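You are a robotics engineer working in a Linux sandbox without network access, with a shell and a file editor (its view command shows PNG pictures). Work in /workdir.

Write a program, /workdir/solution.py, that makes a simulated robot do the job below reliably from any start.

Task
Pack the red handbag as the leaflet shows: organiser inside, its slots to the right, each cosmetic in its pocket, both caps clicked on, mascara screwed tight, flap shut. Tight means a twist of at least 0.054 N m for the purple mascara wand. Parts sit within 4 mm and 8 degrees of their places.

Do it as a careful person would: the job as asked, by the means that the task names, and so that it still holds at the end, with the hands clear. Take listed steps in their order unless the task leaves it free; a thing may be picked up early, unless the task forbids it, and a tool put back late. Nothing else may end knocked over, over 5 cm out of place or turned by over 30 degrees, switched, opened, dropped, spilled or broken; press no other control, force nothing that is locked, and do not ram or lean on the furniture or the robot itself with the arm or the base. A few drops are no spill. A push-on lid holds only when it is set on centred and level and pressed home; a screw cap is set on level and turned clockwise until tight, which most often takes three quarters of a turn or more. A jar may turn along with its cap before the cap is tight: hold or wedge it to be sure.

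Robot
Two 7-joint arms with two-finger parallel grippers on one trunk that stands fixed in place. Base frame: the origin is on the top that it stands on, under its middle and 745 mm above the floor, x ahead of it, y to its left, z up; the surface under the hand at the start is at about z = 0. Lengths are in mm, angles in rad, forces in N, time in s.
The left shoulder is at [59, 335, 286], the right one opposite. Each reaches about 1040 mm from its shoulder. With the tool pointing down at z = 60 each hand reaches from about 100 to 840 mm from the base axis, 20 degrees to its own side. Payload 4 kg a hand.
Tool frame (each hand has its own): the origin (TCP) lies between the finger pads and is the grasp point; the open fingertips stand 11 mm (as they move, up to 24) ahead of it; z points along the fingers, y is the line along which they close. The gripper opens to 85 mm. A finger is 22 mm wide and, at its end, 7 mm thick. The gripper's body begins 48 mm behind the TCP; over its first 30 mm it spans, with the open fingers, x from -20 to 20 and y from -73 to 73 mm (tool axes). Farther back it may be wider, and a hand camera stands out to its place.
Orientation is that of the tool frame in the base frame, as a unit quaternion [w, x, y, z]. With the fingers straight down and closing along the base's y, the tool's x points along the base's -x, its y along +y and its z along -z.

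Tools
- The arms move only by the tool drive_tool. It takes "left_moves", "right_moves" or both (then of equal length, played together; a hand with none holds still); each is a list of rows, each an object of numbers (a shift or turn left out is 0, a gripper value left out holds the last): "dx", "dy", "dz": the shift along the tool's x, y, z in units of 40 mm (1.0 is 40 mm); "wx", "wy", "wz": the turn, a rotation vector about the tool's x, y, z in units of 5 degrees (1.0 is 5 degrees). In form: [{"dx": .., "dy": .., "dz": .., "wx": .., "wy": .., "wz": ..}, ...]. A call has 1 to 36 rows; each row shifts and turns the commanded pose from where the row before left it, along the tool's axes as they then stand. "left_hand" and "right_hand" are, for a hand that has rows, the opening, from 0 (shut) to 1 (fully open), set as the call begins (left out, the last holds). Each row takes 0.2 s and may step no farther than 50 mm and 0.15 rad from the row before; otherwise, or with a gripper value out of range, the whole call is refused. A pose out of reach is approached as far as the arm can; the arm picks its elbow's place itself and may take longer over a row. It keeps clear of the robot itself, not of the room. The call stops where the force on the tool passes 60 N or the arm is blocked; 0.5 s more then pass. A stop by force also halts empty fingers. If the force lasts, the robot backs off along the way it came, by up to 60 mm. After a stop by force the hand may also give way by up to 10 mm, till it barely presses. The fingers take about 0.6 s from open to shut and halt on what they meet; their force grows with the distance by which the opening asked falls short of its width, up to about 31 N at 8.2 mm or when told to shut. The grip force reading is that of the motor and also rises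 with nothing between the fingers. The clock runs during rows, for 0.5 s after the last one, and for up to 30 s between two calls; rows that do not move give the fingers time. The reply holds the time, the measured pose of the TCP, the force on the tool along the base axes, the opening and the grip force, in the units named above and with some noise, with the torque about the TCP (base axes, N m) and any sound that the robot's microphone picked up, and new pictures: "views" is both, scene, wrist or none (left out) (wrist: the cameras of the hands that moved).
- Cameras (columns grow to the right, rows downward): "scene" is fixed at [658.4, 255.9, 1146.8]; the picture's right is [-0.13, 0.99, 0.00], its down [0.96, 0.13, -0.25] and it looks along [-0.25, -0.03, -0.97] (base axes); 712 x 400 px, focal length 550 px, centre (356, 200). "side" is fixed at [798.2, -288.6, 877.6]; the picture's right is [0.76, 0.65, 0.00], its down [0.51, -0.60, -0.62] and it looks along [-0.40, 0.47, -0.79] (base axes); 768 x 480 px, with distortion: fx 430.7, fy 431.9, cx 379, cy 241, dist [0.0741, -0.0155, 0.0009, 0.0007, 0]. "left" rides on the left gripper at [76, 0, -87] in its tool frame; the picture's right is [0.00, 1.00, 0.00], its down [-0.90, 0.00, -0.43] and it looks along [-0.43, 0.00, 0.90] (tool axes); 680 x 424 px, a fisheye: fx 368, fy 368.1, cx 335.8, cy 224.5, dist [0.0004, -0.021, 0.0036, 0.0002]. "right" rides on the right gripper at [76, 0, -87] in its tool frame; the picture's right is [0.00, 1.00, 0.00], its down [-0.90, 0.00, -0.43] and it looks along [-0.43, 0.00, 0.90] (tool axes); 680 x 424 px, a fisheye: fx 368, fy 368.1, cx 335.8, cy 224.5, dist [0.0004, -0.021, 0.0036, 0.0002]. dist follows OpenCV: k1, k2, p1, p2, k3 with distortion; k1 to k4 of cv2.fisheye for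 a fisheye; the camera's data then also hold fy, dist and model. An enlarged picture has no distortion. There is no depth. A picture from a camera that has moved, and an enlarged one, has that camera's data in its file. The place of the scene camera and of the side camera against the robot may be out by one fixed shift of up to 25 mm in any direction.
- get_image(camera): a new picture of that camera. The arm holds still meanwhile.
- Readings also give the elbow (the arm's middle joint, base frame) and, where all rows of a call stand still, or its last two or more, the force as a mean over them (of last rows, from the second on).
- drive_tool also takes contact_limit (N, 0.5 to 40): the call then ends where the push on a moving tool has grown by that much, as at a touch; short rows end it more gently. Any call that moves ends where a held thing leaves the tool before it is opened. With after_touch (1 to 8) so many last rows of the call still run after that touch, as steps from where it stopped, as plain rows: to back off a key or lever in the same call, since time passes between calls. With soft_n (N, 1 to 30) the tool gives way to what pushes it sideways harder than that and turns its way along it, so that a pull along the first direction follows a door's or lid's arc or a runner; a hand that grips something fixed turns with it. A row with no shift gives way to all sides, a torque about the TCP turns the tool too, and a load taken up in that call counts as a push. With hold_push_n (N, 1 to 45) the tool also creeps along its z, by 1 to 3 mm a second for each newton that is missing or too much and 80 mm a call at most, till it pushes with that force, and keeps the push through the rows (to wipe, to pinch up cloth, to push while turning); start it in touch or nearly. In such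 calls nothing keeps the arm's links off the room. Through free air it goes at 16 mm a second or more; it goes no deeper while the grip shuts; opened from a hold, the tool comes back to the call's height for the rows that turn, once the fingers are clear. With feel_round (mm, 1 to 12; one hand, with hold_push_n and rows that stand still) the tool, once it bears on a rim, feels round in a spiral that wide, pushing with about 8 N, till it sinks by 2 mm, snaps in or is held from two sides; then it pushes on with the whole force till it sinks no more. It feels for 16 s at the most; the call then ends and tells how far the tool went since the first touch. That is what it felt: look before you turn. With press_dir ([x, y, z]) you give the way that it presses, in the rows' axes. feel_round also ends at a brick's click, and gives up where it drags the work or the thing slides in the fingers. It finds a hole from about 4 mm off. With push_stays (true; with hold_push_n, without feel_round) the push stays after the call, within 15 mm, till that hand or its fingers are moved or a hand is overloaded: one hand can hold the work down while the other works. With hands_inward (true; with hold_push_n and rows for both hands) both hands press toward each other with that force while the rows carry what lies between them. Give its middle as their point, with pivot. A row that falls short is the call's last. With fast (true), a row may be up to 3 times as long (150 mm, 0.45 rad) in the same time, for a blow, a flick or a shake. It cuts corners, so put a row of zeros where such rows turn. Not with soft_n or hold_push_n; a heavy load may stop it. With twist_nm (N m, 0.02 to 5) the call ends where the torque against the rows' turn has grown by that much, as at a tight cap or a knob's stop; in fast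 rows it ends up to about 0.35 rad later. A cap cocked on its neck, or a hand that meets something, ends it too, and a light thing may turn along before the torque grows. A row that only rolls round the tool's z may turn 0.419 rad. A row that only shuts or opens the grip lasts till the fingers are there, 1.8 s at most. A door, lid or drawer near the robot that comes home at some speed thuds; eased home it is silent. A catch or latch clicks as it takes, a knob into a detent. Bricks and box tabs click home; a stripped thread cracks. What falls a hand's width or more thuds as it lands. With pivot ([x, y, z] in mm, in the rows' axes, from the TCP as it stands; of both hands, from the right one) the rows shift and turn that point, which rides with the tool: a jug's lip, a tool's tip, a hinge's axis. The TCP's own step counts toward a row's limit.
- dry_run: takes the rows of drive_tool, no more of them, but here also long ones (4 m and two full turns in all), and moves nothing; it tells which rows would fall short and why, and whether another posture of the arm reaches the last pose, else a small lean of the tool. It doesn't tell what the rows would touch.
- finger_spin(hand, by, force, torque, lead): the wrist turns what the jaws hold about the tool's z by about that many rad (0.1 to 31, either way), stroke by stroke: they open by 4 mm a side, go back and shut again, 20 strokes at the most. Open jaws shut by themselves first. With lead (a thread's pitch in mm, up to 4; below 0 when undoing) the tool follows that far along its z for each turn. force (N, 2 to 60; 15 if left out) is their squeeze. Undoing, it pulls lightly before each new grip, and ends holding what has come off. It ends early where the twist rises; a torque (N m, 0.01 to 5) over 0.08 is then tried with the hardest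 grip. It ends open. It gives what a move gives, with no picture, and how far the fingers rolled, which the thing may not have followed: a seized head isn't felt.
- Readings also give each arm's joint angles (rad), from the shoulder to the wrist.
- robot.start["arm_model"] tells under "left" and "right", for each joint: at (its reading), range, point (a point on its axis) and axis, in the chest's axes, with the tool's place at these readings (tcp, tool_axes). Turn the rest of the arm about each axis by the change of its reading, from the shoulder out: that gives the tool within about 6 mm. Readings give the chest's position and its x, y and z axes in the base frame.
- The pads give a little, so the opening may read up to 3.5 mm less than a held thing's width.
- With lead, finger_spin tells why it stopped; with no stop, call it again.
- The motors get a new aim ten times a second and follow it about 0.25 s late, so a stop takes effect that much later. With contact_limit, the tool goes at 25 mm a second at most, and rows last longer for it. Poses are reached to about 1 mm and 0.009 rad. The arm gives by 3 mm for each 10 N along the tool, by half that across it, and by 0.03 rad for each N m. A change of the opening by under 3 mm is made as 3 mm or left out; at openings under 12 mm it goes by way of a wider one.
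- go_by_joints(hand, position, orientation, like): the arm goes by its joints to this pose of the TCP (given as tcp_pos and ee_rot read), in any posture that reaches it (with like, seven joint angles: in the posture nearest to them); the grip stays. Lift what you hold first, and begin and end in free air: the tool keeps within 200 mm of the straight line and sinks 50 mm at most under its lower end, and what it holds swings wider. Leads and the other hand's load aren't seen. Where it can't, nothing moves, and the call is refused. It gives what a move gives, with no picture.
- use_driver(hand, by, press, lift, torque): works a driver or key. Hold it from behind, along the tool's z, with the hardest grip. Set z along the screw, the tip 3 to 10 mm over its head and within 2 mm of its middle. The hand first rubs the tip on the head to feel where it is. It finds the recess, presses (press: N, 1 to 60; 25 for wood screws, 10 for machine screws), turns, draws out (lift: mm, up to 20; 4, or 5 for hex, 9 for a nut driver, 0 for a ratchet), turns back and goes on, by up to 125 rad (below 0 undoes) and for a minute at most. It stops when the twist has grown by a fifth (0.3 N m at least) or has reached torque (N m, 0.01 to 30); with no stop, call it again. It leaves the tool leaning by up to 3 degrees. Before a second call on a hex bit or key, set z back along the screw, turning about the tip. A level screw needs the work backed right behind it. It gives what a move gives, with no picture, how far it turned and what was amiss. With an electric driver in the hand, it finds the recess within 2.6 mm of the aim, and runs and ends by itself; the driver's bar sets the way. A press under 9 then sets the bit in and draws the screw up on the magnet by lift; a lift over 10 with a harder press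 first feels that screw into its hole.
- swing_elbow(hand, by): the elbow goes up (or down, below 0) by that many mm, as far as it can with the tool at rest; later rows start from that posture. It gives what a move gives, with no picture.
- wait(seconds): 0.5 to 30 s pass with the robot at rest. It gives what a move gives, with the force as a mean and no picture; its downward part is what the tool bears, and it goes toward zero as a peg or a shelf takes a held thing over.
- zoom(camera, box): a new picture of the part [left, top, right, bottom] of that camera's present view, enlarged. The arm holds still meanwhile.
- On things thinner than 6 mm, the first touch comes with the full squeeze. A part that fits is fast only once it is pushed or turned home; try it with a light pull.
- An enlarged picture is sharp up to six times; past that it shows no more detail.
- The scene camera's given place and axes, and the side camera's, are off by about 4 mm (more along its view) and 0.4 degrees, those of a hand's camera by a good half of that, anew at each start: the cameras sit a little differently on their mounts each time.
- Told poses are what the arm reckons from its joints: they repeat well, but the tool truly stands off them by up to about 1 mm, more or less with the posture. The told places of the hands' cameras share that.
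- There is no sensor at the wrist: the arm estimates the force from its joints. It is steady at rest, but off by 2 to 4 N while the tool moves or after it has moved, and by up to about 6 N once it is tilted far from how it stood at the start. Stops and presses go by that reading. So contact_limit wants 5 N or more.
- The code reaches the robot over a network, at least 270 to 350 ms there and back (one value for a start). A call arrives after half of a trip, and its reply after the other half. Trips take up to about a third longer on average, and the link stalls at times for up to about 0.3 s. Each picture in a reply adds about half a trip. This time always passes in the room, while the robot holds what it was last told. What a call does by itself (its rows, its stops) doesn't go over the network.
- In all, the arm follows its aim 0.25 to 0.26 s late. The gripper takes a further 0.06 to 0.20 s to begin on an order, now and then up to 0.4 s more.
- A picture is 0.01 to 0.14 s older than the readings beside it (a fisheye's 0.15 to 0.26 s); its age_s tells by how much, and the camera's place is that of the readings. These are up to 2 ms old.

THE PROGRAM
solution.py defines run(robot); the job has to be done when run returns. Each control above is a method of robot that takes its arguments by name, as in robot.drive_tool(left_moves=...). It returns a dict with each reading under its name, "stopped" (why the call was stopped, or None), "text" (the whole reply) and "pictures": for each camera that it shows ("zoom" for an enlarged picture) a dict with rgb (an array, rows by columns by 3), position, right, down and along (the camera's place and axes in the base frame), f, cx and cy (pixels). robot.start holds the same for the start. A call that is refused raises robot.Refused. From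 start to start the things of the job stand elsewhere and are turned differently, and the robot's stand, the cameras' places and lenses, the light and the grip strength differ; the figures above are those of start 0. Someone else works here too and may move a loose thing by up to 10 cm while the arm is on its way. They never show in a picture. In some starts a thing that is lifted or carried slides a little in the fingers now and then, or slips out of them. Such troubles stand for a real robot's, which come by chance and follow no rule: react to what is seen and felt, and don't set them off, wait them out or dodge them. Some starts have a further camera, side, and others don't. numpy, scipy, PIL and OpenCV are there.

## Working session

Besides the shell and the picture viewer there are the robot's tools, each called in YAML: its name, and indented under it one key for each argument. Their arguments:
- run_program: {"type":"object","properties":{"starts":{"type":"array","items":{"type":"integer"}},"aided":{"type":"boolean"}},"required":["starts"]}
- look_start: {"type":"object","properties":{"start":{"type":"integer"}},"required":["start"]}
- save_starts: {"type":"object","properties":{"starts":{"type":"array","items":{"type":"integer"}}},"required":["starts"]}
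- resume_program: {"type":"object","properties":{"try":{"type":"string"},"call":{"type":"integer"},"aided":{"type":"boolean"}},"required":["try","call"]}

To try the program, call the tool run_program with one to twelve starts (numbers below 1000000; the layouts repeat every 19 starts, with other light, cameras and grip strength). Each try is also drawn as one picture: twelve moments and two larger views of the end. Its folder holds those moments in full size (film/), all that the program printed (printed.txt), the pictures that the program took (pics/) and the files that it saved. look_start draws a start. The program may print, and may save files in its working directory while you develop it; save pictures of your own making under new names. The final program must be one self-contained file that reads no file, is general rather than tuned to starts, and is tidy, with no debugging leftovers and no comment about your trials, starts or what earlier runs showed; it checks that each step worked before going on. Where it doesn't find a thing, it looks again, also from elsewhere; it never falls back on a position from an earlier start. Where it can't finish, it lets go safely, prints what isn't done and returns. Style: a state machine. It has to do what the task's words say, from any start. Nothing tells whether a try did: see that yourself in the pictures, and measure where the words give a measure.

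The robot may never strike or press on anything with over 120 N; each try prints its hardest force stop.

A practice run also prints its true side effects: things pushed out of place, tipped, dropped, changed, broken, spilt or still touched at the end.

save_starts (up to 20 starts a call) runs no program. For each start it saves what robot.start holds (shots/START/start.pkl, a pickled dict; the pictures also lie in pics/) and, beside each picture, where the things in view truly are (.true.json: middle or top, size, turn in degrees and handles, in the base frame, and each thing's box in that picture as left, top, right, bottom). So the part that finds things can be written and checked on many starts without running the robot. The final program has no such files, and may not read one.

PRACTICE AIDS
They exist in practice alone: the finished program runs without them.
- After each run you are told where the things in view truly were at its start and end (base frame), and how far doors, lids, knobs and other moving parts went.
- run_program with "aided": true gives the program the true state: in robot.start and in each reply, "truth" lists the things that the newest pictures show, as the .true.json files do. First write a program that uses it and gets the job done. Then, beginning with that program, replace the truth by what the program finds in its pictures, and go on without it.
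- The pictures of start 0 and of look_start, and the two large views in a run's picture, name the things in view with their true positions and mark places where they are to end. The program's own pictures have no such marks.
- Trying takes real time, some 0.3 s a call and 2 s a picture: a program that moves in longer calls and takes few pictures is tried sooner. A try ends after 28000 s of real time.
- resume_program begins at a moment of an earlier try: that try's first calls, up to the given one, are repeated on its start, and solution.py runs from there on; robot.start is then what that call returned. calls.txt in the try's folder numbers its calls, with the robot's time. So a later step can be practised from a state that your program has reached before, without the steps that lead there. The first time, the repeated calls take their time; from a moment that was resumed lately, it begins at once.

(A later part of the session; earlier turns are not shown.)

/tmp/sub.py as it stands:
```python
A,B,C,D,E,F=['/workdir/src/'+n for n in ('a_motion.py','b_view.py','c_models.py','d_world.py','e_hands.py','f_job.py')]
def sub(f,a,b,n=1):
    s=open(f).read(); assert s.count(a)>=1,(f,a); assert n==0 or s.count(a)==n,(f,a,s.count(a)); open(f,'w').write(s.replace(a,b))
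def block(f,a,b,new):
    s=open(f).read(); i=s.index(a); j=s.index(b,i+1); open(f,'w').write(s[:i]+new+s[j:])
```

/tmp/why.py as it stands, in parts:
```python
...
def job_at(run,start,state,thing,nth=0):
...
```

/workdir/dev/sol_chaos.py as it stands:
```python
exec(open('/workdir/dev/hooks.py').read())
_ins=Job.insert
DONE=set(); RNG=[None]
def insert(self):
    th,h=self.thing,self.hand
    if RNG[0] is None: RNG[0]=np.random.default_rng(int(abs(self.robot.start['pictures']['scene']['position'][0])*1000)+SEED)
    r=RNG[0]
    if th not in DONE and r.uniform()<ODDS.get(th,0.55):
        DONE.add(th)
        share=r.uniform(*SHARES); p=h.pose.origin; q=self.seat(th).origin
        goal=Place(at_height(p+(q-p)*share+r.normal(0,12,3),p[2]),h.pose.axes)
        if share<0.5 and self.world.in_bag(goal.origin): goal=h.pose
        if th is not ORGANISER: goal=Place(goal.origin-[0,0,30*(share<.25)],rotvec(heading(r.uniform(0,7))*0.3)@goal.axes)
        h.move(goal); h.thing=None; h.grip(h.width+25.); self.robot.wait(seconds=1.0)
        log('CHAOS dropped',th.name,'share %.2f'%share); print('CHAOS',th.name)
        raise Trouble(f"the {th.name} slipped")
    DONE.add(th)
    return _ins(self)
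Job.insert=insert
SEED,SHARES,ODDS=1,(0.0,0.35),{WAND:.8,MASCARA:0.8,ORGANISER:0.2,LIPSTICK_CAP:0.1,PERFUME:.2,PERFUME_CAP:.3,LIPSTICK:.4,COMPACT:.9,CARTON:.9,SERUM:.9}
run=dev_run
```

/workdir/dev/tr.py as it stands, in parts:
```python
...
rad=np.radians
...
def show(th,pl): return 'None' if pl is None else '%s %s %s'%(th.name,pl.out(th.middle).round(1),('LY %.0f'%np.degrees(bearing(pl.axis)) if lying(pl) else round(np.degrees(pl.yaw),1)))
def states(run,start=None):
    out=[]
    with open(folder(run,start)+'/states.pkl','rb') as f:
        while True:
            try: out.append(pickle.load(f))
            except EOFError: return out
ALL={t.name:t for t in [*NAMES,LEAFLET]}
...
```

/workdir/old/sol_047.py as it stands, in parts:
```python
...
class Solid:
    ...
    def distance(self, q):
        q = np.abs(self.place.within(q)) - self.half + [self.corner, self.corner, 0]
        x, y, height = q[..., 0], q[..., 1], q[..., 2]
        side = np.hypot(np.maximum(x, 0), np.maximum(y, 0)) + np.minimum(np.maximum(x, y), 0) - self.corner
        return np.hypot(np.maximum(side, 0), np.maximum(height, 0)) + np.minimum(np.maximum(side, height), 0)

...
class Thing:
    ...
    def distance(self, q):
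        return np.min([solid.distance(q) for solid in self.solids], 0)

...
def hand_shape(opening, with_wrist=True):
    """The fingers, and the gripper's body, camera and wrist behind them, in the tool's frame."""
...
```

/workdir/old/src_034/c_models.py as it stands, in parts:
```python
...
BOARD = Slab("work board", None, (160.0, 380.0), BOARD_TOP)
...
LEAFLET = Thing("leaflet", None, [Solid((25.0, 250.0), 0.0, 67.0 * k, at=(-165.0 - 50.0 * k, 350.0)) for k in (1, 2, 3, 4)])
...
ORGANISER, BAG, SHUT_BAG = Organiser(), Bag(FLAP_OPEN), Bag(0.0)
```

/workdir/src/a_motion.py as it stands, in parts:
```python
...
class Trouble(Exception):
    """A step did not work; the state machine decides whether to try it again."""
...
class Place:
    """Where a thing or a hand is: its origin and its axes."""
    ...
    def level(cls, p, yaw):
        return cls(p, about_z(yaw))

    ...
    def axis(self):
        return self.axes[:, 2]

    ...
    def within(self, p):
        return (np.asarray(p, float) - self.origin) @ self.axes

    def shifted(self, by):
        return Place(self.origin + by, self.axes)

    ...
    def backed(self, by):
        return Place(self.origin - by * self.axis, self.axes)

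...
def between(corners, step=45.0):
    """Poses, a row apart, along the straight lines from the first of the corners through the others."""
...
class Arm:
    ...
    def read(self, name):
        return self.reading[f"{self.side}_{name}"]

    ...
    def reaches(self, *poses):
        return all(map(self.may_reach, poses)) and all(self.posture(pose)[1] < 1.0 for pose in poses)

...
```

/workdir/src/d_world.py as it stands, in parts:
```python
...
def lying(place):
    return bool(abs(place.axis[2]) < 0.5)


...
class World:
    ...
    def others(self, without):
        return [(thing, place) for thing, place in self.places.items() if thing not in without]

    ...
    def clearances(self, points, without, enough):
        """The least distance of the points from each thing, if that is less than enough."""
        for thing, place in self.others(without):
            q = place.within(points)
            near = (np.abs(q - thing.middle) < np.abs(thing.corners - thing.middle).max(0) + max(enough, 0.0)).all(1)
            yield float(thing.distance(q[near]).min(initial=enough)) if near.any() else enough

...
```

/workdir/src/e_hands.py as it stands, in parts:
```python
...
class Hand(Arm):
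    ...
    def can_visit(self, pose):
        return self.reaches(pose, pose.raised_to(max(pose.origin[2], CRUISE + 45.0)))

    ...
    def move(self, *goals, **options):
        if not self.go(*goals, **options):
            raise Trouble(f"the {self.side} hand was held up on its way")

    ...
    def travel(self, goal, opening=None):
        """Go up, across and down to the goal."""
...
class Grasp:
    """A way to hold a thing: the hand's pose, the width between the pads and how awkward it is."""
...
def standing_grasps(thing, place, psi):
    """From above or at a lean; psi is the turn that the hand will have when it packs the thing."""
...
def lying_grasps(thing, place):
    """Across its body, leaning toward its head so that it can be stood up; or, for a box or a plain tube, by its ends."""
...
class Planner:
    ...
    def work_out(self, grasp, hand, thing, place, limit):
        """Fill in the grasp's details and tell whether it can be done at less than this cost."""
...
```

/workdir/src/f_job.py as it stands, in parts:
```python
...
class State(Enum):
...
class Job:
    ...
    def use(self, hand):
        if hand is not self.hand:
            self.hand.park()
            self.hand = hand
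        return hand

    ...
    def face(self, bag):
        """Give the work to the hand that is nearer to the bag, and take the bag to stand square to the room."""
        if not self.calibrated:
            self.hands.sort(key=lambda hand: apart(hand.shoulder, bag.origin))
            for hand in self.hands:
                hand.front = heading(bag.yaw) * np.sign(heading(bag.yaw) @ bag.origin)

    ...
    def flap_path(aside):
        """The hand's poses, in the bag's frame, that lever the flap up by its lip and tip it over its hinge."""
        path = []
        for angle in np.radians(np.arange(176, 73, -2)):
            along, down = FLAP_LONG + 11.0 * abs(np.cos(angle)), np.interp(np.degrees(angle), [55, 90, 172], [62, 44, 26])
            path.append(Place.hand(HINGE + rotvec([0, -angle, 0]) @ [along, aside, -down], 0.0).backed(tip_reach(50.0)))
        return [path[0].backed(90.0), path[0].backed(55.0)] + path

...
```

```bash
cd /workdir; python3 - <<'EOF'
exec(open('/tmp/sub.py').read())
block(F,'    def shut(self):','        hand.move(path[1])','''    def flap_ways(self):
        """The hands and paths that can shut the flap, those with ample room behind it first."""
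        ways = []
        for hand, aside in product(self.hands, (0.0, -45.0, 45.0, -70.0, 70.0, -90.0, 90.0)):
            path = [self.places[BAG] @ pose for pose in self.flap_path(aside)]
            room = self.world.room(hand_shape(50).skin, path[:3], [BAG], 14.0)
            if room > 2.0 and hand.reaches(*path[::9], path[2]):
                ways.append((room, hand, path))
        return [way[1:] for way in sorted(ways, key=lambda way: -way[0])]

    def shut(self):
        ways = self.flap_ways()
        if not ways:
            raise Trouble("no hand can get behind the flap")
        hand, path = ways[self.troubles // 2 % len(ways)]
        self.use(hand).travel(path[0], 50.0)
''')
EOF
cat > /tmp/flapmc.py <<'EOF'
exec(open('/tmp/why.py').read().split("if __name__")[0])
S=states(55,3); d=[x for x in S if x['state']=='shut'][0]
J=job_at(55,3,'shut',d['thing'])
for yaw in (-5,3):
  print('yaw',yaw)
  for x in range(290,400,15):
    row=[]
    for y in range(260,365,15):
        bag=Place.level([x,y,0],rad(yaw)); J.places[BAG]=bag; J.places[BOARD]=J.places[LEAFLET]=bag@Place([-10,0,0]); J.face(bag)
        w=J.flap_ways()
        row.append('   --    ' if not w else '%s%+3.0f r%2.0f '%(w[0][0].side[0],bag.within(w[0][1][0].origin)[1],J.world.room(hand_shape(50).skin,w[0][1][:3],[BAG],40.)))
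    print(x,' '.join(row))
EOF
python3 /tmp/flapmc.py
```

```text
yaw -5
290 r-70 r18  r-90 r20  r-90 r 9     --        --        --        --    
305 l-90 r40  r-70 r19  r-90 r20  r-90 r12     --        --        --    
320 l-90 r40  l-90 r40  r-70 r18  r-90 r22  r-90 r 9     --        --    
335 l-70 r40  l-90 r40  r-70 r27  r-70 r16  r-90 r19  r-90 r 8  l+90 r40 
350 l-45 r40  l-70 r40  l-90 r40  r-45 r14  l+90 r40  l+90 r40  l+70 r40 
365 l-45 r40  l-70 r40  l-70 r40  l-90 r40  l+90 r40  l+70 r40  l+70 r40 
380 l-45 r40  l-45 r40  l-70 r40  l-70 r40  l+70 r40  l+45 r40  l+45 r40 
395 l +0 r40  l +0 r40  l-45 r40  l-45 r40  l+45 r40  l+45 r40  l+45 r40 
yaw 3
290 l-70 r35  l-90 r40  r-90 r28  r-90 r17  r-90 r 8     --        --    
305 l-70 r40  l-90 r40  l-90 r39  r-70 r16  r-90 r20  r-90 r12  r-90 r 5 
320 l-45 r39  l-70 r40  l-90 r40  l-90 r40  r-70 r21  r-90 r26  r-90 r14 
335 l-45 r40  l-70 r40  l-70 r40  l-90 r40  l-90 r40  r-70 r20  r-90 r24 
350 l-45 r40  l-45 r40  l-45 r40  l-70 r40  l-70 r40  l-90 r40  r-90 r36 
365 l -0 r40  l-45 r40  l-45 r40  l-45 r40  l-70 r40  l-70 r40  l-90 r40 
380 l -0 r40  l -0 r40  l-45 r40  l-45 r40  l-45 r40  l-70 r40  l-70 r40 
395 l -0 r40  l -0 r40  l -0 r40  l -0 r40  l-45 r40  l-45 r40  l-45 r40 
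```

```bash
cd /workdir; cat dev/build.py; cat dev/hooks.py; ls dev; diff dev/sol_dev.py dev/sol_chaos.py; cat dev/sol_dev.py
```

```text
import sys; sys.path.insert(0,'/workdir/dev')
from dv import source
open('/workdir/solution.py','w').write(source())
"""dev only: run the job with logging"""
import sys; sys.path.insert(0,'/workdir/dev')
import time,traceback
exec(open('/workdir/dev/tr.py').read())
def wrap_log(cls,name,fmt):
    f=getattr(cls,name)
    def g(self,*a,**k):
        t0=time.process_time(); r=f(self,*a,**k); m=fmt(self,r,*a,**k)
        if m: log('   ',name,m,'(%.1fs)'%(time.process_time()-t0))
        return r
    setattr(cls,name,g)
DEPTH=[0]
def quiet(cls,name):
    f=getattr(cls,name)
    def g(self,*a,**k):
        DEPTH[0]+=1
        try: return f(self,*a,**k)
        finally: DEPTH[0]-=1
    setattr(cls,name,g)
ROBOT=[None]; OV=[0]
def tr(th):
    t=ROBOT[0].truth.get(NAMES.get(th)) if ROBOT[0] else None
    return '' if not t else 'TRUE %s %s t%s'%(t['centre'],t['yaw'],t['tilt'])
def draw(W,view,pairs,tag):
    g=[]
    for th,pl in pairs: g+=W.outline(th,pl,view,True)
    im=overlay(view,g); cv2.putText(im,tag,(5,20),0,.6,(0,255,255),2); cv2.imwrite('ov%03d.jpg'%OV[0],im); OV[0]+=1
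    return 'ov%03d'%(OV[0]-1)
for n in ('search','oriented'): quiet(World,n)
quiet(Planner,'plan')
wrap_log(World,'search',lambda W,r,views,th,*a,**k:'%s -> %s %.2f %s'%(th.name,show(th,r[0]),r[1],tr(th)))
wrap_log(World,'refit',lambda W,r,views,th,g,*a,**k:None if DEPTH[0] else '%s share %.2f moved %s %s %s'%(show(th,r[0]),r[1],(r[0].origin-g.origin).round(1),tr(th),draw(W,views[-1],[(th,r[0])],'%s %.2f'%(th.name,r[1])) if views else ''))
wrap_log(World,'borne_out',lambda W,r,views,th,*a,**k:None if DEPTH[0] else '%s %.2f'%(th.name,r))
wrap_log(World,'hollowness',lambda W,r,view,th,pl:'%s %s %s'%(th.name,r,draw(W,view,[(th,pl)],'hollow')))
def plan_text(P,r,th,pl,*a,**k):
    if DEPTH[0]: return
    if r is None: return 'none'
    return '%s %s cost %.2f direct %s tcp %s psi %.0f axis %s open %.0f out %d landing %s'%(th.name,r.hand.side,r.cost,r.direct,r.pose.origin.round(),np.degrees(r.pose.psi),r.pose.axis.round(2),r.opening,len(r.way_out),show(th,r.landing))
wrap_log(Planner,'plan',plan_text)
def terr(h,th,old):
    t=ROBOT[0].truth.get(NAMES.get(th))
    if not t: return ''
    e=h.pose.within(t['centre'])-old.out(th.middle)
    return '%s true-old(tool) %s tilt %s'%('SLID' if np.linalg.norm(e)>3.2 or 2<t['tilt']<45 else '',e.round(1),t['tilt'])
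_ch=Hand.check_hold
def check_hold(self,view):
    old=self.hold; t0=time.process_time(); _ch(self,view); th=self.thing; pl=self.pose@self.hold
    sh=self.world.fit([view],th,pl,self.pose,[.01,0,0,0,0,0],(.6,))[1]; ag=self.world.borne_out([view],th,pl,0.) if 0 else self.world.agreement(self.world.patches([view],th,pl),pl,0.)
    log('    hold',th.name,'shift',(self.hold.origin-old.origin).round(1),'turn',np.degrees(unrot(self.hold.axes@old.axes.T)).round(1),'share %.2f agree %.2f'%(sh,ag),terr(self,th,old),draw(self.world,view,[(th,pl)],'hold'),'(%.1fs)'%(time.process_time()-t0))
Hand.check_hold=check_hold
def state_hook(name):
    f=getattr(Job,name)
    def g(self):
        log('==',name.upper(),self.thing and self.thing.name,'call',ROBOT[0].n,'t',ROBOT[0].last['t'])
        ROBOT[0].snap(self,name)
        if STOP and STOP(self,name): raise SystemExit
        try: return f(self)
        except Trouble as e: log('!! TROUBLE',e); raise
    setattr(Job,name,g)
STOP=None
for st in State:
    if st is not State.END: state_hook(st.name.lower())
def snap(s,job,name):
    d=dict(state=name,call=s.n,places={th.name:(pl.origin,pl.axes) for th,pl in job.places.items()},cams={h.side:(h.camera.mount.copy(),h.camera.grey,h.camera.balanced,h.parked) for h in job.hands},
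      packed=[t.name for t in job.packed],sure=[t.name for t in job.sure],thing=job.thing and job.thing.name,hand=job.hand.side,calibrated=job.calibrated,
      hold=job.hand.thing and (job.hand.hold.origin,job.hand.hold.axes,job.hand.width))
    with open('states.pkl','ab') as f: pickle.dump(d,f)
Log.snap=snap
def dev_run(robot):
    pickle.dump({k:v for k,v in robot.start.items()},open('start.pkl','wb')); robot=ROBOT[0]=Log(robot)
    try: Job(robot).run()
    except SystemExit: pass
    except Exception: log(traceback.format_exc()); print(traceback.format_exc()[-900:])
    log('END t',robot.last['t'],'calls',robot.n,'cpu %.0f'%time.process_time())
def restore(robot,run,start,call=None,state=None):
    """a Job as it stood at the last snapshot at or before the call"""
    robot=ROBOT[0]=Log(robot); now=robot.start
    f=folder(run,start)+'/start.pkl'
    robot.start=pickle.load(open(f if os.path.exists(f) else '/workdir/shots/%d/start.pkl'%start,'rb'))
    J=Job(robot); d=[x for x in states(run,start) if x['call']<=call and state in(None,x['state'])][-1]
    for n,(o,a) in d['places'].items():
        if n in ALL: J.places[ALL[n]]=Place(o,a)
    H={h.side:h for h in J.hands}
    for k,h in H.items():
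        h.camera.mount,h.camera.grey,h.camera.balanced,h.parked=d['cams'][k]; h.reading=now
    J.packed=[ALL[n] for n in d['packed']]; J.sure={ALL[n] for n in d['sure']}; J.thing=ALL.get(d['thing']); J.hand=H[d['hand']]; J.calibrated=d['calibrated']
    if d['hold']:
        J.hand.thing=J.thing; J.hand.hold=Place(*d['hold'][:2]); J.hand.width=d['hold'][2]; J.plan=Grasp(None,0,0,True)
    robot.n=call; robot.last=now
    return J
def rel(J):
    J.hand.look(); T=ROBOT[0].truth; w,t=T['purple mascara wand'],T['purple mascara']
    return 'rel %d wand %s %s tube %s'%((t['yaw']-w['yaw'])%360,w['yaw'],w['foot_top_z'],t['yaw'])

_fo=Arm.follow
def follow(self,poses,*a,**k):
    j=np.array(self.read("joint angles")); n=ROBOT[0].n
    for pose in poses:
        for _ in range(3):
            tool,points,axes=self.forward(j); sl=np.r_[np.cross(axes,tool.origin-points).T/1000,axes.T]
            j=j+sl.T@np.linalg.solve(sl@sl.T+1e-4*np.eye(6),np.r_[(pose.origin-tool.origin)/1000,unrot(pose.axes@tool.axes.T)])
    r=_fo(self,poses,*a,**k); e=np.array(self.read('elbow'))
    if r and ROBOT[0].n==n+1 and np.linalg.norm(points[3]-e)>40: log('    ELBOW sim',points[3].round(),j,'real',self.read('joint angles'))
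    if self.behind(e)>120: log('    BEHIND',round(self.behind(e)))
    return r
Arm.follow=follow

_fo2=Arm.follow
def follow2(self,poses,*a,**k):
    if BAG in self.world.places and LEAFLET in self.world.places:
        pts=np.concatenate([self.bulk(o) for o in (self.opening,k.get('opening')) if o is not None])
        sw=np.concatenate([p.out(pts) for p in between([self.pose]+list(poses),8.0)])
        q=self.world.places[BAG].within(sw); d=min(s.distance(q).min() for s in BAG.solids[1:])
        if d<12 and 'contact_limit' not in k: log('    NEAR flap %.0f'%d)
        if len(poses)>6 and np.linalg.norm((poses[-1].origin-self.pose.origin)[:2])>60:
            for (th,_),c in zip(self.world.others([self.thing]),self.world.clearances(sw,[self.thing],10.)):
                if c<10: log('    NEAR',th.name,'%.0f'%c)
    return _fo2(self,poses,*a,**k)
Arm.follow=follow2
__pycache__
base.py
build.py
cam.py
dv.py
exp.py
hooks.py
kin.py
m1.py
m2.py
m3.py
mont.py
sol_chaos.py
sol_dev.py
sol_rel.py
tr.py
1a2,20
> _ins=Job.insert
> DONE=set(); RNG=[None]
> def insert(self):
>     th,h=self.thing,self.hand
>     if RNG[0] is None: RNG[0]=np.random.default_rng(int(abs(self.robot.start['pictures']['scene']['position'][0])*1000)+SEED)
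>     r=RNG[0]
>     if th not in DONE and r.uniform()<ODDS.get(th,0.55):
>         DONE.add(th)
>         share=r.uniform(*SHARES); p=h.pose.origin; q=self.seat(th).origin
>         goal=Place(at_height(p+(q-p)*share+r.normal(0,12,3),p[2]),h.pose.axes)
>         if share<0.5 and self.world.in_bag(goal.origin): goal=h.pose
>         if th is not ORGANISER: goal=Place(goal.origin-[0,0,30*(share<.25)],rotvec(heading(r.uniform(0,7))*0.3)@goal.axes)
>         h.move(goal); h.thing=None; h.grip(h.width+25.); self.robot.wait(seconds=1.0)
>         log('CHAOS dropped',th.name,'share %.2f'%share); print('CHAOS',th.name)
>         raise Trouble(f"the {th.name} slipped")
>     DONE.add(th)
>     return _ins(self)
> Job.insert=insert
> SEED,SHARES,ODDS=1,(0.0,0.35),{WAND:.8,MASCARA:0.8,ORGANISER:0.2,LIPSTICK_CAP:0.1,PERFUME:.2,PERFUME_CAP:.3,LIPSTICK:.4,COMPACT:.9,CARTON:.9,SERUM:.9}
exec(open('/workdir/dev/hooks.py').read())
run=dev_run
```

```bash
cd /workdir; cat dev/sol_rel.py; for s in 109 96; do echo == $s; cat runs/055_start$s/printed.txt | tail -14; done; python3 /tmp/why.py 55 109 "mascara wand" | head -30; python3 /tmp/why.py 55 96 serum | head -30
```

```text
exec(open('/workdir/dev/hooks.py').read())
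_ti=Job.tighten
def tighten(self):
    r=_ti(self); h=self.hand; a=rel(self)
    h.rewind(2.4); self.touch_top(WAND); h.bear(32.); h.roll(1.2,0.2,hold_push_n=32.); h.ease(); h.move(self.tips_at(WAND,14.),step=15.)
    log('    REL',a,'->',rel(self)); return r
Job.tighten=tighten
run=dev_run
== 109
CHAOS lipstick
insert: the lipstick slipped
CHAOS perfume cap
insert: the perfume cap slipped
CHAOS mascara wand
insert: the mascara wand slipped
grasp: no hand can get at the mascara wand
grasp: no hand can get at the mascara wand
grasp: no hand can get at the mascara wand
grasp: no hand can get at the mascara wand
grasp: no hand can get at the mascara wand
grasp: no hand can get at the mascara wand
grasp: no hand can get at the mascara wand
Not done: mascara wand, blusher compact, highlighter carton, serum, flap.
== 96
insert: the blusher compact slipped
set_down: the blusher compact slipped out of the fingers
CHAOS highlighter carton
insert: the highlighter carton slipped
CHAOS serum
insert: the serum slipped
grasp: no hand can get at the serum
grasp: no hand can get at the serum
grasp: no hand can get at the serum
grasp: no hand can get at the serum
grasp: no hand can get at the serum
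grasp: no hand can get at the serum
grasp: no hand can get at the serum
Not done: serum, flap.
l 2.00 [479.  68. 103.] [-0.71  0.   -0.71] may True False False behind -367 mast 335 room 6.9 9.0 ok False 2.00
r 2.00 [479.  68. 103.] [-0.71  0.   -0.71] may False False False behind -350 mast 322 room 6.9 9.0 ok False 2.00
l 3.20 [479.  68. 111.] [-0.71  0.   -0.71] may True False False behind -366 mast 335 room 9.0 9.0 ok False 3.20
r 3.20 [479.  68. 111.] [-0.71  0.   -0.71] may False False False behind -350 mast 322 room 9.0 9.0 ok False 3.20
l 3.20 [479.  68.  97.] [-0.71  0.   -0.71] may True False False behind -368 mast 335 room 5.4 9.0 ok False 3.20
r 3.20 [479.  68.  97.] [-0.71  0.   -0.71] may False False False behind -351 mast 322 room 5.4 9.0 ok False 3.20
l 2.35 [479.  66. 103.] [-0.7   0.12 -0.71] may True False False behind -365 mast 330 room 6.9 9.0 ok False 2.35
r 2.35 [479.  66. 103.] [-0.7   0.12 -0.71] may True False False behind -356 mast 327 room 6.9 9.0 ok False 2.35
l 3.55 [479.  66. 111.] [-0.7   0.12 -0.71] may True False False behind -364 mast 330 room 9.0 9.0 ok False 3.55
r 3.55 [479.  66. 111.] [-0.7   0.12 -0.71] may True False False behind -355 mast 327 room 9.0 9.0 ok False 3.55
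l 3.55 [479.  66.  97.] [-0.7   0.12 -0.71] may True False False behind -366 mast 330 room 5.4 9.0 ok False 3.55
r 3.55 [479.  66.  97.] [-0.7   0.12 -0.71] may True False False behind -356 mast 327 room 5.4 9.0 ok False 3.55
l 2.35 [479.  71. 103.] [-0.7  -0.12 -0.71] may True True True behind -366 mast 339 room 6.9 9.0 ok False 2.35
r 2.35 [479.  71. 103.] [-0.7  -0.12 -0.71] may False False False behind -339 mast 314 room 6.9 9.0 ok False 2.35
l 3.55 [479.  71. 111.] [-0.7  -0.12 -0.71] may True True True behind -364 mast 339 room 9.0 9.0 ok False 3.55
r 3.55 [479.  71. 111.] [-0.7  -0.12 -0.71] may False False False behind -339 mast 314 room 9.0 9.0 ok False 3.55
l 3.55 [479.  71.  97.] [-0.7  -0.12 -0.71] may True True True behind -367 mast 339 room 5.4 9.0 ok False 3.55
r 3.55 [479.  71.  97.] [-0.7  -0.12 -0.71] may False False False behind -339 mast 314 room 5.4 9.0 ok False 3.55
l 2.70 [478.  63. 103.] [-0.66  0.24 -0.71] may True False False behind -359 mast 326 room 6.9 9.0 ok False 2.70
r 2.70 [478.  63. 103.] [-0.66  0.24 -0.71] may True False False behind -351 mast 331 room 6.9 9.0 ok False 2.70
l 3.90 [478.  63. 111.] [-0.66  0.24 -0.71] may True False False behind -358 mast 326 room 9.0 9.0 ok False 3.90
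r 3.90 [478.  63. 111.] [-0.66  0.24 -0.71] may True False False behind -350 mast 331 room 9.0 9.0 ok False 3.90
l 3.90 [478.  63.  97.] [-0.66  0.24 -0.71] may True False False behind -359 mast 326 room 5.4 9.0 ok False 3.90
r 3.90 [478.  63.  97.] [-0.66  0.24 -0.71] may True False False behind -352 mast 331 room 5.4 9.0 ok False 3.90
l 2.70 [478.  73. 103.] [-0.66 -0.24 -0.71] may True True True behind -362 mast 341 room 6.9 9.0 ok False 2.70
r 2.70 [478.  73. 103.] [-0.66 -0.24 -0.71] may False False False behind -327 mast 306 room 6.9 9.0 ok False 2.70
l 3.90 [478.  73. 111.] [-0.66 -0.24 -0.71] may True True True behind -360 mast 341 room 9.0 9.0 ok False 3.90
r 3.90 [478.  73. 111.] [-0.66 -0.24 -0.71] may False False False behind -327 mast 306 room 9.0 9.0 ok False 3.90
l 3.90 [478.  73.  97.] [-0.66 -0.24 -0.71] may True True True behind -363 mast 341 room 5.4 9.0 ok False 3.90
r 3.90 [478.  73.  97.] [-0.66 -0.24 -0.71] may False False False behind -327 mast 306 room 5.4 9.0 ok False 3.90Traceback (most recent call last):
  File "/tmp/why.py", line 23, in <module>
    print(h.side[0],'%.2f'%g.cost,pose.origin.round(),pose.axis.round(2),'may',h.may_reach(pose),h.may_reach(hover),h.may_reach(hover.raised_to(195)),'behind %.0f mast %.0f'%(h.behind(h.raised_elbow(pose),wrist),np.hypot(*np.linspace(h.shoulder, hover.backed(h.palm).origin, 12).T[:2]).min()),'room %.1f %.1f'%(W.room(skin,[pose],[th],9.),W.room(skin,[pose.backed(8),hover,hover.shifted(170*UP)],[th],9.)),'ok',P.work_out(g,h,th,pl,99),'%.2f'%g.cost)
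    ~~~~~^^^^^^^^^^^^^^^^^^^^^^^^^^^^^^^^^^^^^^^^^^^^^^^^^^^^^^^^^^^^^^^^^^^^^^^^^^^^^^^^^^^^^^^^^^^^^^^^^^^^^^^^^^^^^^^^^^^^^^^^^^^^^^^^^^^^^^^^^^^^^^^^^^^^^^^^^^^^^^^^^^^^^^^^^^^^^^^^^^^^^^^^^^^^^^^^^^^^^^^^^^^^^^^^^^^^^^^^^^^^^^^^^^^^^^^^^^^^^^^^^^^^^^^^^^^^^^^^^^^^^^^^^^^^^^^^^^^^^^^^^^^^^^^^^^^^^^^^^^^^^^^^^^^^^^^^^^^^^^^^^^^^^^^^^^^^^^^^^^^^^^^^^^^^^^^^^^^^^^^^^^^^^^^^^^^^^^^^^^^^^^^^^^^^^^^^^^^^^^^^^^^^^^^^^^^^^^^^^^^^^^^^^^^^^^^^^^^^^^^^^
BrokenPipeError: [Errno 32] Broken pipe
```

```bash
cd /workdir; cat > /tmp/why2.py <<'EOF'
exec(open('/tmp/why.py').read().split("if __name__")[0])
from collections import Counter
J=job_at(int(sys.argv[1]),int(sys.argv[2]),'grasp',sys.argv[3],-1); th=ALL[sys.argv[3]]; pl=J.places[th]; P=J.planner; W=J.world
bag=J.places[BAG]
print(show(th,pl),'in bag frame',bag.within(pl.out(th.middle)).round(),'axis',(pl.axis@bag.axes).round(2))
for o,p in W.others([th]):
    d=o.distance(p.within(pl.out(th.skin))).min()
    if d<90: print('  near',o.name,round(d,1))
rows=[]
for g in (lying_grasps(th,pl) if lying(pl) else standing_grasps(th,pl,0)):
    pose,hover=g.pose,g.pose.backed(70); skin=hand_shape(round(g.width+8)).skin
    def worst(poses):
        pts=np.concatenate([p.out(skin) for p in poses]); c=list(zip(W.clearances(pts,[th],9.),[o.name for o,_ in W.others([th])])); return min(c)
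    a=worst([pose]); b=worst(between([pose.backed(8),hover,hover.shifted(170*UP)],14))
    rows.append((min(a[0],b[0]),'%.2f'%g.cost,pose.origin.round(),pose.axis.round(2),'%.1f %s | %.1f %s'%(*a,*b),[int(h.reaches(pose))+int(h.can_visit(hover)) for h in J.hands],[P.work_out(Grasp(g.pose,g.width,g.cost),h,th,pl,99) for h in J.hands]))
for r in sorted(rows,key=lambda r:-r[0])[:10]: print(*r[1:])
EOF
python3 /tmp/why2.py 55 109 "mascara wand"; python3 /tmp/why2.py 55 96 serum
```

```text
mascara wand [411.1 147.8  30. ] LY 171 in bag frame [  39. -181.   30.] axis [-0.99  0.14  0.  ]
  near work board 0.0
  near lipstick cap 69.9
  near wand stand 49.8
  near organiser 49.0
  near lipstick 59.7
  near handbag 44.0
3.99 [398. 150.  50.] [ 0.  0. -1.] -0.9 handbag | -0.9 handbag [0, 2] [False, False]
3.99 [398. 150.  50.] [ 0.  0. -1.] -0.9 handbag | -0.9 handbag [2, 2] [False, False]
2.79 [392. 151.  50.] [ 0.  0. -1.] -1.0 handbag | -1.0 handbag [0, 2] [False, False]
2.79 [392. 151.  50.] [ 0.  0. -1.] -1.0 handbag | -1.0 handbag [2, 2] [False, False]
4.33 [383. 149.  50.] [ 0.03  0.17 -0.98] -1.0 handbag | -0.4 handbag [0, 2] [False, False]
4.33 [383. 149.  50.] [ 0.03  0.17 -0.98] -1.0 handbag | -0.4 handbag [2, 2] [False, False]
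3.99 [384. 152.  50.] [ 0.  0. -1.] -1.1 handbag | -1.1 handbag [0, 2] [False, False]
3.99 [384. 152.  50.] [ 0.  0. -1.] -1.1 handbag | -1.1 handbag [2, 2] [False, False]
3.13 [392. 147.  50.] [ 0.03  0.17 -0.98] -1.2 handbag | 0.8 handbag [0, 2] [False, False]
3.13 [392. 147.  50.] [ 0.03  0.17 -0.98] -1.2 handbag | 0.8 handbag [2, 2] [False, False]
serum [363.1 467.7  36. ] LY -179 in bag frame [-20. 163.  36.] axis [-1.   -0.06  0.  ]
  near work board 0.0
  near organiser 33.5
  near blusher compact 42.4
  near highlighter carton 72.3
  near handbag 25.4
4.68 [397. 475.  54.] [ 0.01 -0.34 -0.94] -1.2 handbag | 5.8 handbag [0, 0] [False, False]
4.68 [397. 475.  54.] [ 0.01 -0.34 -0.94] -1.2 handbag | 5.8 handbag [2, 0] [False, False]
4.19 [386. 475.  55.] [ 0.48 -0.29 -0.83] -1.2 handbag | -0.0 handbag [1, 0] [False, False]
4.19 [386. 475.  55.] [ 0.48 -0.29 -0.83] -1.2 handbag | -0.0 handbag [2, 0] [False, False]
4.42 [372. 475.  55.] [ 0.27 -0.32 -0.91] -1.2 handbag | 2.9 handbag [1, 0] [False, False]
4.42 [372. 475.  55.] [ 0.27 -0.32 -0.91] -1.2 handbag | 2.9 handbag [2, 0] [False, False]
4.68 [377. 474.  54.] [ 0.01 -0.34 -0.94] -1.4 handbag | 4.7 handbag [1, 0] [False, False]
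4.68 [377. 474.  54.] [ 0.01 -0.34 -0.94] -1.4 handbag | 4.7 handbag [2, 0] [False, False]
4.33 [397. 472.  55.] [ 0.   -0.17 -0.98] -1.4 handbag | -1.4 handbag [2, 0] [False, False]
4.33 [397. 472.  55.] [ 0.   -0.17 -0.98] -1.4 handbag | -1.4 handbag [0, 0] [False, False]
```

```bash
cd /workdir; cat > solution.py <<'EOF'
exec(open('/workdir/dev/hooks.py').read())
def choose(self):
    self.failed, self.troubles = None, 0
    return State.SHUT
Job.choose=choose
run=dev_run
EOF
```

```text
(no output)
```

run_program:
  starts: [3,4,9,15,14,6]
  aided: true

```text
start 3: the program ran to its end; ended at 86 s after 28 calls; force stops 0; side effects: none; picture: runs/056_start3/film.png
truly, at the start (base frame, mm): red handbag middle [346.0, 328.0, 80.0], turned 88.0 degrees; beige organiser middle [232.0, 74.0, 72.0], turned 88.0 degrees; gold lipstick middle [417.0, -65.0, 36.0], turned -6.0 degrees; purple mascara middle [351.0, 68.0, 41.0], turned 88.0 degrees; teal perfume spray middle [354.0, 137.0, 50.0], turned 88.0 degrees; orange serum bottle middle [413.0, 526.0, 69.0], turned 88.0 degrees; pink highlighter carton middle [304.0, 550.0, 46.0], turned 88.0 degrees; black blusher compact middle [307.0, 630.0, 40.0], turned 88.0 degrees; gold lipstick cap middle [429.0, -5.0, 31.0], turned 88.0 degrees; purple mascara wand middle [431.0, 65.0, 70.0], turned 88.0 degrees; teal perfume cap middle [434.0, 135.0, 35.0], turned 88.0 degrees; steel wand stand middle [431.0, 65.0, 49.0], turned 88.0 degrees; red handbag flap middle [236.0, 332.0, 163.0], turned to 172.0 degrees (shut 0.0, open 172.0); white work board middle [336.0, 328.0, 11.0], turned 88.0 degrees
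truly, at the end (base frame, mm): red handbag middle [346.0, 328.0, 80.0], turned 88.0 degrees; beige organiser middle [232.0, 74.0, 72.0], turned 88.0 degrees; gold lipstick middle [417.0, -65.0, 36.0], turned -6.0 degrees; purple mascara middle [351.0, 68.0, 41.0], turned 88.0 degrees; teal perfume spray middle [354.0, 137.0, 50.0], turned 88.0 degrees; orange serum bottle middle [413.0, 526.0, 69.0], turned 88.0 degrees; pink highlighter carton middle [304.0, 550.0, 46.0], turned 88.0 degrees; black blusher compact middle [307.0, 630.0, 40.0], turned 88.0 degrees; gold lipstick cap middle [429.0, -5.0, 31.0], turned 88.0 degrees; purple mascara wand middle [431.0, 65.0, 70.0], turned 88.0 degrees; teal perfume cap middle [434.0, 135.0, 35.0], turned 88.0 degrees; red handbag flap middle [366.0, 327.0, 126.0], turned to -0.0 degrees (shut 0.0, open 172.0); handbag leaflet middle [-34.0, 636.0, 133.0], turned 103.0 degrees
truly, parts that move: red handbag flap turns from 0 (shut) to 172 (open) degrees: 172 at the start, -0 to 172 on the way, -0 at the end
Not done: organiser, perfume, mascara, lipstick, perfume cap, lipstick cap, mascara wand, blusher compact, highlighter carton, serum.

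start 4: the program ran to its end; ended at 91 s after 30 calls; force stops 0; side effects: none; picture: runs/056_start4/film.png
truly, at the start (base frame, mm): red handbag middle [343.0, 327.0, 80.0], turned 88.0 degrees; beige organiser middle [230.0, 73.0, 72.0], turned 88.0 degrees; gold lipstick middle [546.0, 50.0, 9.0], turned 87.0 degrees; purple mascara middle [350.0, 67.0, 41.0], turned 88.0 degrees; teal perfume spray middle [352.0, 137.0, 50.0], turned 88.0 degrees; orange serum bottle middle [410.0, 525.0, 69.0], turned 88.0 degrees; pink highlighter carton middle [301.0, 549.0, 46.0], turned 88.0 degrees; black blusher compact middle [303.0, 629.0, 40.0], turned 88.0 degrees; gold lipstick cap middle [530.0, -73.0, 10.0], turned -127.0 degrees; purple mascara wand middle [430.0, 64.0, 70.0], turned 88.0 degrees; teal perfume cap middle [432.0, 134.0, 35.0], turned 88.0 degrees; red handbag flap middle [233.0, 331.0, 163.0], turned to 172.0 degrees (shut 0.0, open 172.0); steel wand stand middle [430.0, 64.0, 49.0], turned 88.0 degrees; white work board middle [333.0, 328.0, 11.0], turned 88.0 degrees
truly, at the end (base frame, mm): red handbag middle [343.0, 327.0, 80.0], turned 88.0 degrees; beige organiser middle [230.0, 73.0, 72.0], turned 88.0 degrees; gold lipstick middle [546.0, 50.0, 9.0], turned 87.0 degrees; purple mascara middle [350.0, 67.0, 41.0], turned 88.0 degrees; teal perfume spray middle [352.0, 137.0, 50.0], turned 88.0 degrees; orange serum bottle middle [410.0, 525.0, 69.0], turned 88.0 degrees; pink highlighter carton middle [301.0, 549.0, 46.0], turned 88.0 degrees; black blusher compact middle [303.0, 629.0, 40.0], turned 88.0 degrees; gold lipstick cap middle [530.0, -73.0, 10.0], turned -127.0 degrees; purple mascara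 wand middle [430.0, 64.0, 70.0], turned 88.0 degrees; teal perfume cap middle [432.0, 134.0, 35.0], turned 88.0 degrees; red handbag flap middle [364.0, 327.0, 126.0], turned to -0.0 degrees (shut 0.0, open 172.0)
truly, parts that move: red handbag flap turns from 0 (shut) to 172 (open) degrees: 172 at the start, -0 to 172 on the way, -0 at the end
Not done: organiser, perfume, mascara, lipstick, perfume cap, lipstick cap, mascara wand, blusher compact, highlighter carton, serum.

start 9: the program ran to its end; ended at 93 s after 32 calls; force stops 0; side effects: none; picture: runs/056_start9/film.png
truly, at the start (base frame, mm): red handbag middle [313.0, 305.0, 80.0], turned 89.0 degrees; beige organiser middle [201.0, 49.0, 72.0], turned 89.0 degrees; gold lipstick middle [320.0, -25.0, 46.0], turned 89.0 degrees; purple mascara middle [321.0, 45.0, 41.0], turned 89.0 degrees; teal perfume spray middle [323.0, 115.0, 50.0], turned 89.0 degrees; orange serum bottle middle [374.0, 504.0, 69.0], turned 89.0 degrees; pink highlighter carton middle [265.0, 526.0, 46.0], turned 89.0 degrees; black blusher compact middle [266.0, 606.0, 40.0], turned 89.0 degrees; gold lipstick cap middle [454.0, -90.0, 9.0], turned -81.0 degrees; purple mascara wand middle [401.0, 43.0, 70.0], turned 89.0 degrees; teal perfume cap middle [403.0, 113.0, 35.0], turned 89.0 degrees; red handbag flap middle [203.0, 308.0, 163.0], turned to 172.0 degrees (shut 0.0, open 172.0); white work board middle [301.0, 305.0, 11.0], turned 89.0 degrees; steel wand stand middle [401.0, 43.0, 49.0], turned 89.0 degrees
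truly, at the end (base frame, mm): red handbag middle [313.0, 305.0, 80.0], turned 89.0 degrees; beige organiser middle [201.0, 49.0, 72.0], turned 89.0 degrees; gold lipstick middle [320.0, -25.0, 46.0], turned 89.0 degrees; purple mascara middle [321.0, 45.0, 41.0], turned 89.0 degrees; teal perfume spray middle [323.0, 115.0, 50.0], turned 89.0 degrees; orange serum bottle middle [374.0, 504.0, 69.0], turned 89.0 degrees; pink highlighter carton middle [265.0, 526.0, 46.0], turned 89.0 degrees; black blusher compact middle [266.0, 606.0, 40.0], turned 89.0 degrees; gold lipstick cap middle [454.0, -90.0, 9.0], turned -81.0 degrees; purple mascara wand middle [401.0, 43.0, 70.0], turned 89.0 degrees; teal perfume cap middle [403.0, 113.0, 35.0], turned 89.0 degrees; red handbag flap middle [334.0, 304.0, 126.0], turned to -0.0 degrees (shut 0.0, open 172.0)
truly, parts that move: red handbag flap turns from 0 (shut) to 172 (open) degrees: 172 at the start, -0 to 172 on the way, -0 at the end
Not done: organiser, perfume, mascara, lipstick, perfume cap, lipstick cap, mascara wand, blusher compact, highlighter carton, serum.

start 15: the program ran to its end; ended at 92 s after 31 calls; force stops 0; side effects: none; picture: runs/056_start15/film.png
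truly, at the start (base frame, mm): red handbag middle [315.0, 307.0, 80.0], turned 92.0 degrees; beige organiser middle [218.0, 45.0, 72.0], turned 92.0 degrees; gold lipstick middle [340.0, -23.0, 46.0], turned 92.0 degrees; purple mascara middle [338.0, 47.0, 41.0], turned 92.0 degrees; teal perfume spray middle [105.0, 89.0, 11.0], turned -106.0 degrees; orange serum bottle middle [369.0, 508.0, 69.0], turned 92.0 degrees; pink highlighter carton middle [258.0, 525.0, 46.0], turned 92.0 degrees; black blusher compact middle [256.0, 605.0, 40.0], turned 92.0 degrees; gold lipstick cap middle [420.0, -20.0, 31.0], turned 92.0 degrees; purple mascara wand middle [418.0, 50.0, 70.0], turned 92.0 degrees; teal perfume cap middle [416.0, 120.0, 35.0], turned 92.0 degrees; red handbag flap middle [205.0, 303.0, 163.0], turned to 172.0 degrees (shut 0.0, open 172.0); white work board middle [305.0, 306.0, 11.0], turned 92.0 degrees; steel wand stand middle [418.0, 50.0, 49.0], turned 92.0 degrees
truly, at the end (base frame, mm): red handbag middle [315.0, 307.0, 80.0], turned 92.0 degrees; beige organiser middle [218.0, 45.0, 72.0], turned 92.0 degrees; gold lipstick middle [340.0, -23.0, 46.0], turned 92.0 degrees; purple mascara middle [338.0, 47.0, 41.0], turned 92.0 degrees; teal perfume spray middle [105.0, 89.0, 11.0], turned -106.0 degrees; orange serum bottle middle [369.0, 508.0, 69.0], turned 92.0 degrees; pink highlighter carton middle [258.0, 525.0, 46.0], turned 92.0 degrees; black blusher compact middle [256.0, 605.0, 40.0], turned 92.0 degrees; gold lipstick cap middle [420.0, -20.0, 31.0], turned 92.0 degrees; purple mascara wand middle [418.0, 50.0, 70.0], turned 92.0 degrees; teal perfume cap middle [416.0, 120.0, 35.0], turned 92.0 degrees; red handbag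 flap middle [335.0, 307.0, 126.0], turned to -0.0 degrees (shut 0.0, open 172.0)
truly, parts that move: red handbag flap turns from 0 (shut) to 172 (open) degrees: 172 at the start, -0 to 172 on the way, -0 at the end
Not done: organiser, perfume, mascara, lipstick, perfume cap, lipstick cap, mascara wand, blusher compact, highlighter carton, serum.

start 14: the program ran to its end; ended at 79 s after 27 calls; force stops 0; side effects: none; picture: runs/056_start14/film.png
truly, at the start (base frame, mm): red handbag middle [376.0, 329.0, 80.0], turned 89.0 degrees; beige organiser middle [267.0, 73.0, 72.0], turned 89.0 degrees; gold lipstick middle [385.0, -1.0, 46.0], turned 89.0 degrees; purple mascara middle [387.0, 69.0, 41.0], turned 89.0 degrees; teal perfume spray middle [492.0, -70.0, 40.0], turned 2.0 degrees; orange serum bottle middle [439.0, 528.0, 69.0], turned 89.0 degrees; pink highlighter carton middle [329.0, 550.0, 46.0], turned 89.0 degrees; black blusher compact middle [330.0, 630.0, 40.0], turned 89.0 degrees; gold lipstick cap middle [465.0, -2.0, 31.0], turned 89.0 degrees; purple mascara wand middle [467.0, 68.0, 70.0], turned 89.0 degrees; teal perfume cap middle [468.0, 138.0, 35.0], turned 89.0 degrees; red handbag flap middle [266.0, 331.0, 163.0], turned to 172.0 degrees (shut 0.0, open 172.0); steel wand stand middle [467.0, 68.0, 49.0], turned 89.0 degrees; white work board middle [366.0, 329.0, 11.0], turned 89.0 degrees
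truly, at the end (base frame, mm): red handbag middle [376.0, 329.0, 80.0], turned 89.0 degrees; beige organiser middle [267.0, 73.0, 72.0], turned 89.0 degrees; gold lipstick middle [385.0, -1.0, 46.0], turned 89.0 degrees; purple mascara middle [387.0, 69.0, 41.0], turned 89.0 degrees; teal perfume spray middle [492.0, -70.0, 40.0], turned 2.0 degrees; orange serum bottle middle [439.0, 528.0, 69.0], turned 89.0 degrees; pink highlighter carton middle [329.0, 550.0, 46.0], turned 89.0 degrees; black blusher compact middle [330.0, 630.0, 40.0], turned 89.0 degrees; gold lipstick cap middle [465.0, -2.0, 31.0], turned 89.0 degrees; purple mascara wand middle [467.0, 68.0, 70.0], turned 89.0 degrees; teal perfume cap middle [468.0, 138.0, 35.0], turned 89.0 degrees; red handbag flap middle [396.0, 329.0, 126.0], turned to -0.0 degrees (shut 0.0, open 172.0); handbag leaflet middle [14.0, 658.0, 133.0], turned 102.0 degrees
truly, parts that move: red handbag flap turns from 0 (shut) to 172 (open) degrees: 172 at the start, -0 to 172 on the way, -0 at the end
Not done: organiser, perfume, mascara, lipstick, perfume cap, lipstick cap, mascara wand, blusher compact, highlighter carton, serum.

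start 6: the program ran to its end; ended at 88 s after 28 calls; force stops 0; side effects: none; picture: runs/056_start6/film.png
truly, at the start (base frame, mm): red handbag middle [347.0, 312.0, 80.0], turned 86.0 degrees; beige organiser middle [225.0, 61.0, 72.0], turned 86.0 degrees; gold lipstick middle [446.0, -86.0, 36.0], turned -36.0 degrees; purple mascara middle [345.0, 51.0, 41.0], turned 86.0 degrees; teal perfume spray middle [514.0, 305.0, 40.0], turned -71.0 degrees; orange serum bottle middle [420.0, 507.0, 69.0], turned 86.0 degrees; pink highlighter carton middle [312.0, 535.0, 46.0], turned 86.0 degrees; black blusher compact middle [317.0, 614.0, 40.0], turned 86.0 degrees; gold lipstick cap middle [420.0, -24.0, 31.0], turned 86.0 degrees; purple mascara wand middle [424.0, 46.0, 70.0], turned 86.0 degrees; teal perfume cap middle [429.0, 116.0, 35.0], turned 86.0 degrees; steel wand stand middle [424.0, 46.0, 49.0], turned 86.0 degrees; red handbag flap middle [237.0, 319.0, 163.0], turned to 172.0 degrees (shut 0.0, open 172.0); white work board middle [337.0, 312.0, 11.0], turned 86.0 degrees
truly, at the end (base frame, mm): red handbag middle [347.0, 312.0, 80.0], turned 86.0 degrees; beige organiser middle [225.0, 61.0, 72.0], turned 86.0 degrees; gold lipstick middle [446.0, -86.0, 36.0], turned -36.0 degrees; purple mascara middle [345.0, 51.0, 41.0], turned 86.0 degrees; teal perfume spray middle [514.0, 305.0, 40.0], turned -71.0 degrees; orange serum bottle middle [420.0, 507.0, 69.0], turned 86.0 degrees; pink highlighter carton middle [312.0, 535.0, 46.0], turned 86.0 degrees; black blusher compact middle [317.0, 614.0, 40.0], turned 86.0 degrees; gold lipstick cap middle [420.0, -24.0, 31.0], turned 86.0 degrees; purple mascara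 wand middle [424.0, 46.0, 70.0], turned 86.0 degrees; teal perfume cap middle [429.0, 116.0, 35.0], turned 86.0 degrees; red handbag flap middle [368.0, 310.0, 126.0], turned to -0.0 degrees (shut 0.0, open 172.0); handbag leaflet middle [-37.0, 626.0, 133.0], turned 92.0 degrees
truly, parts that move: red handbag flap turns from 0 (shut) to 172 (open) degrees: 172 at the start, -0 to 172 on the way, -0 at the end
Not done: organiser, perfume, mascara, lipstick, perfume cap, lipstick cap, mascara wand, blusher compact, highlighter carton, serum.
```

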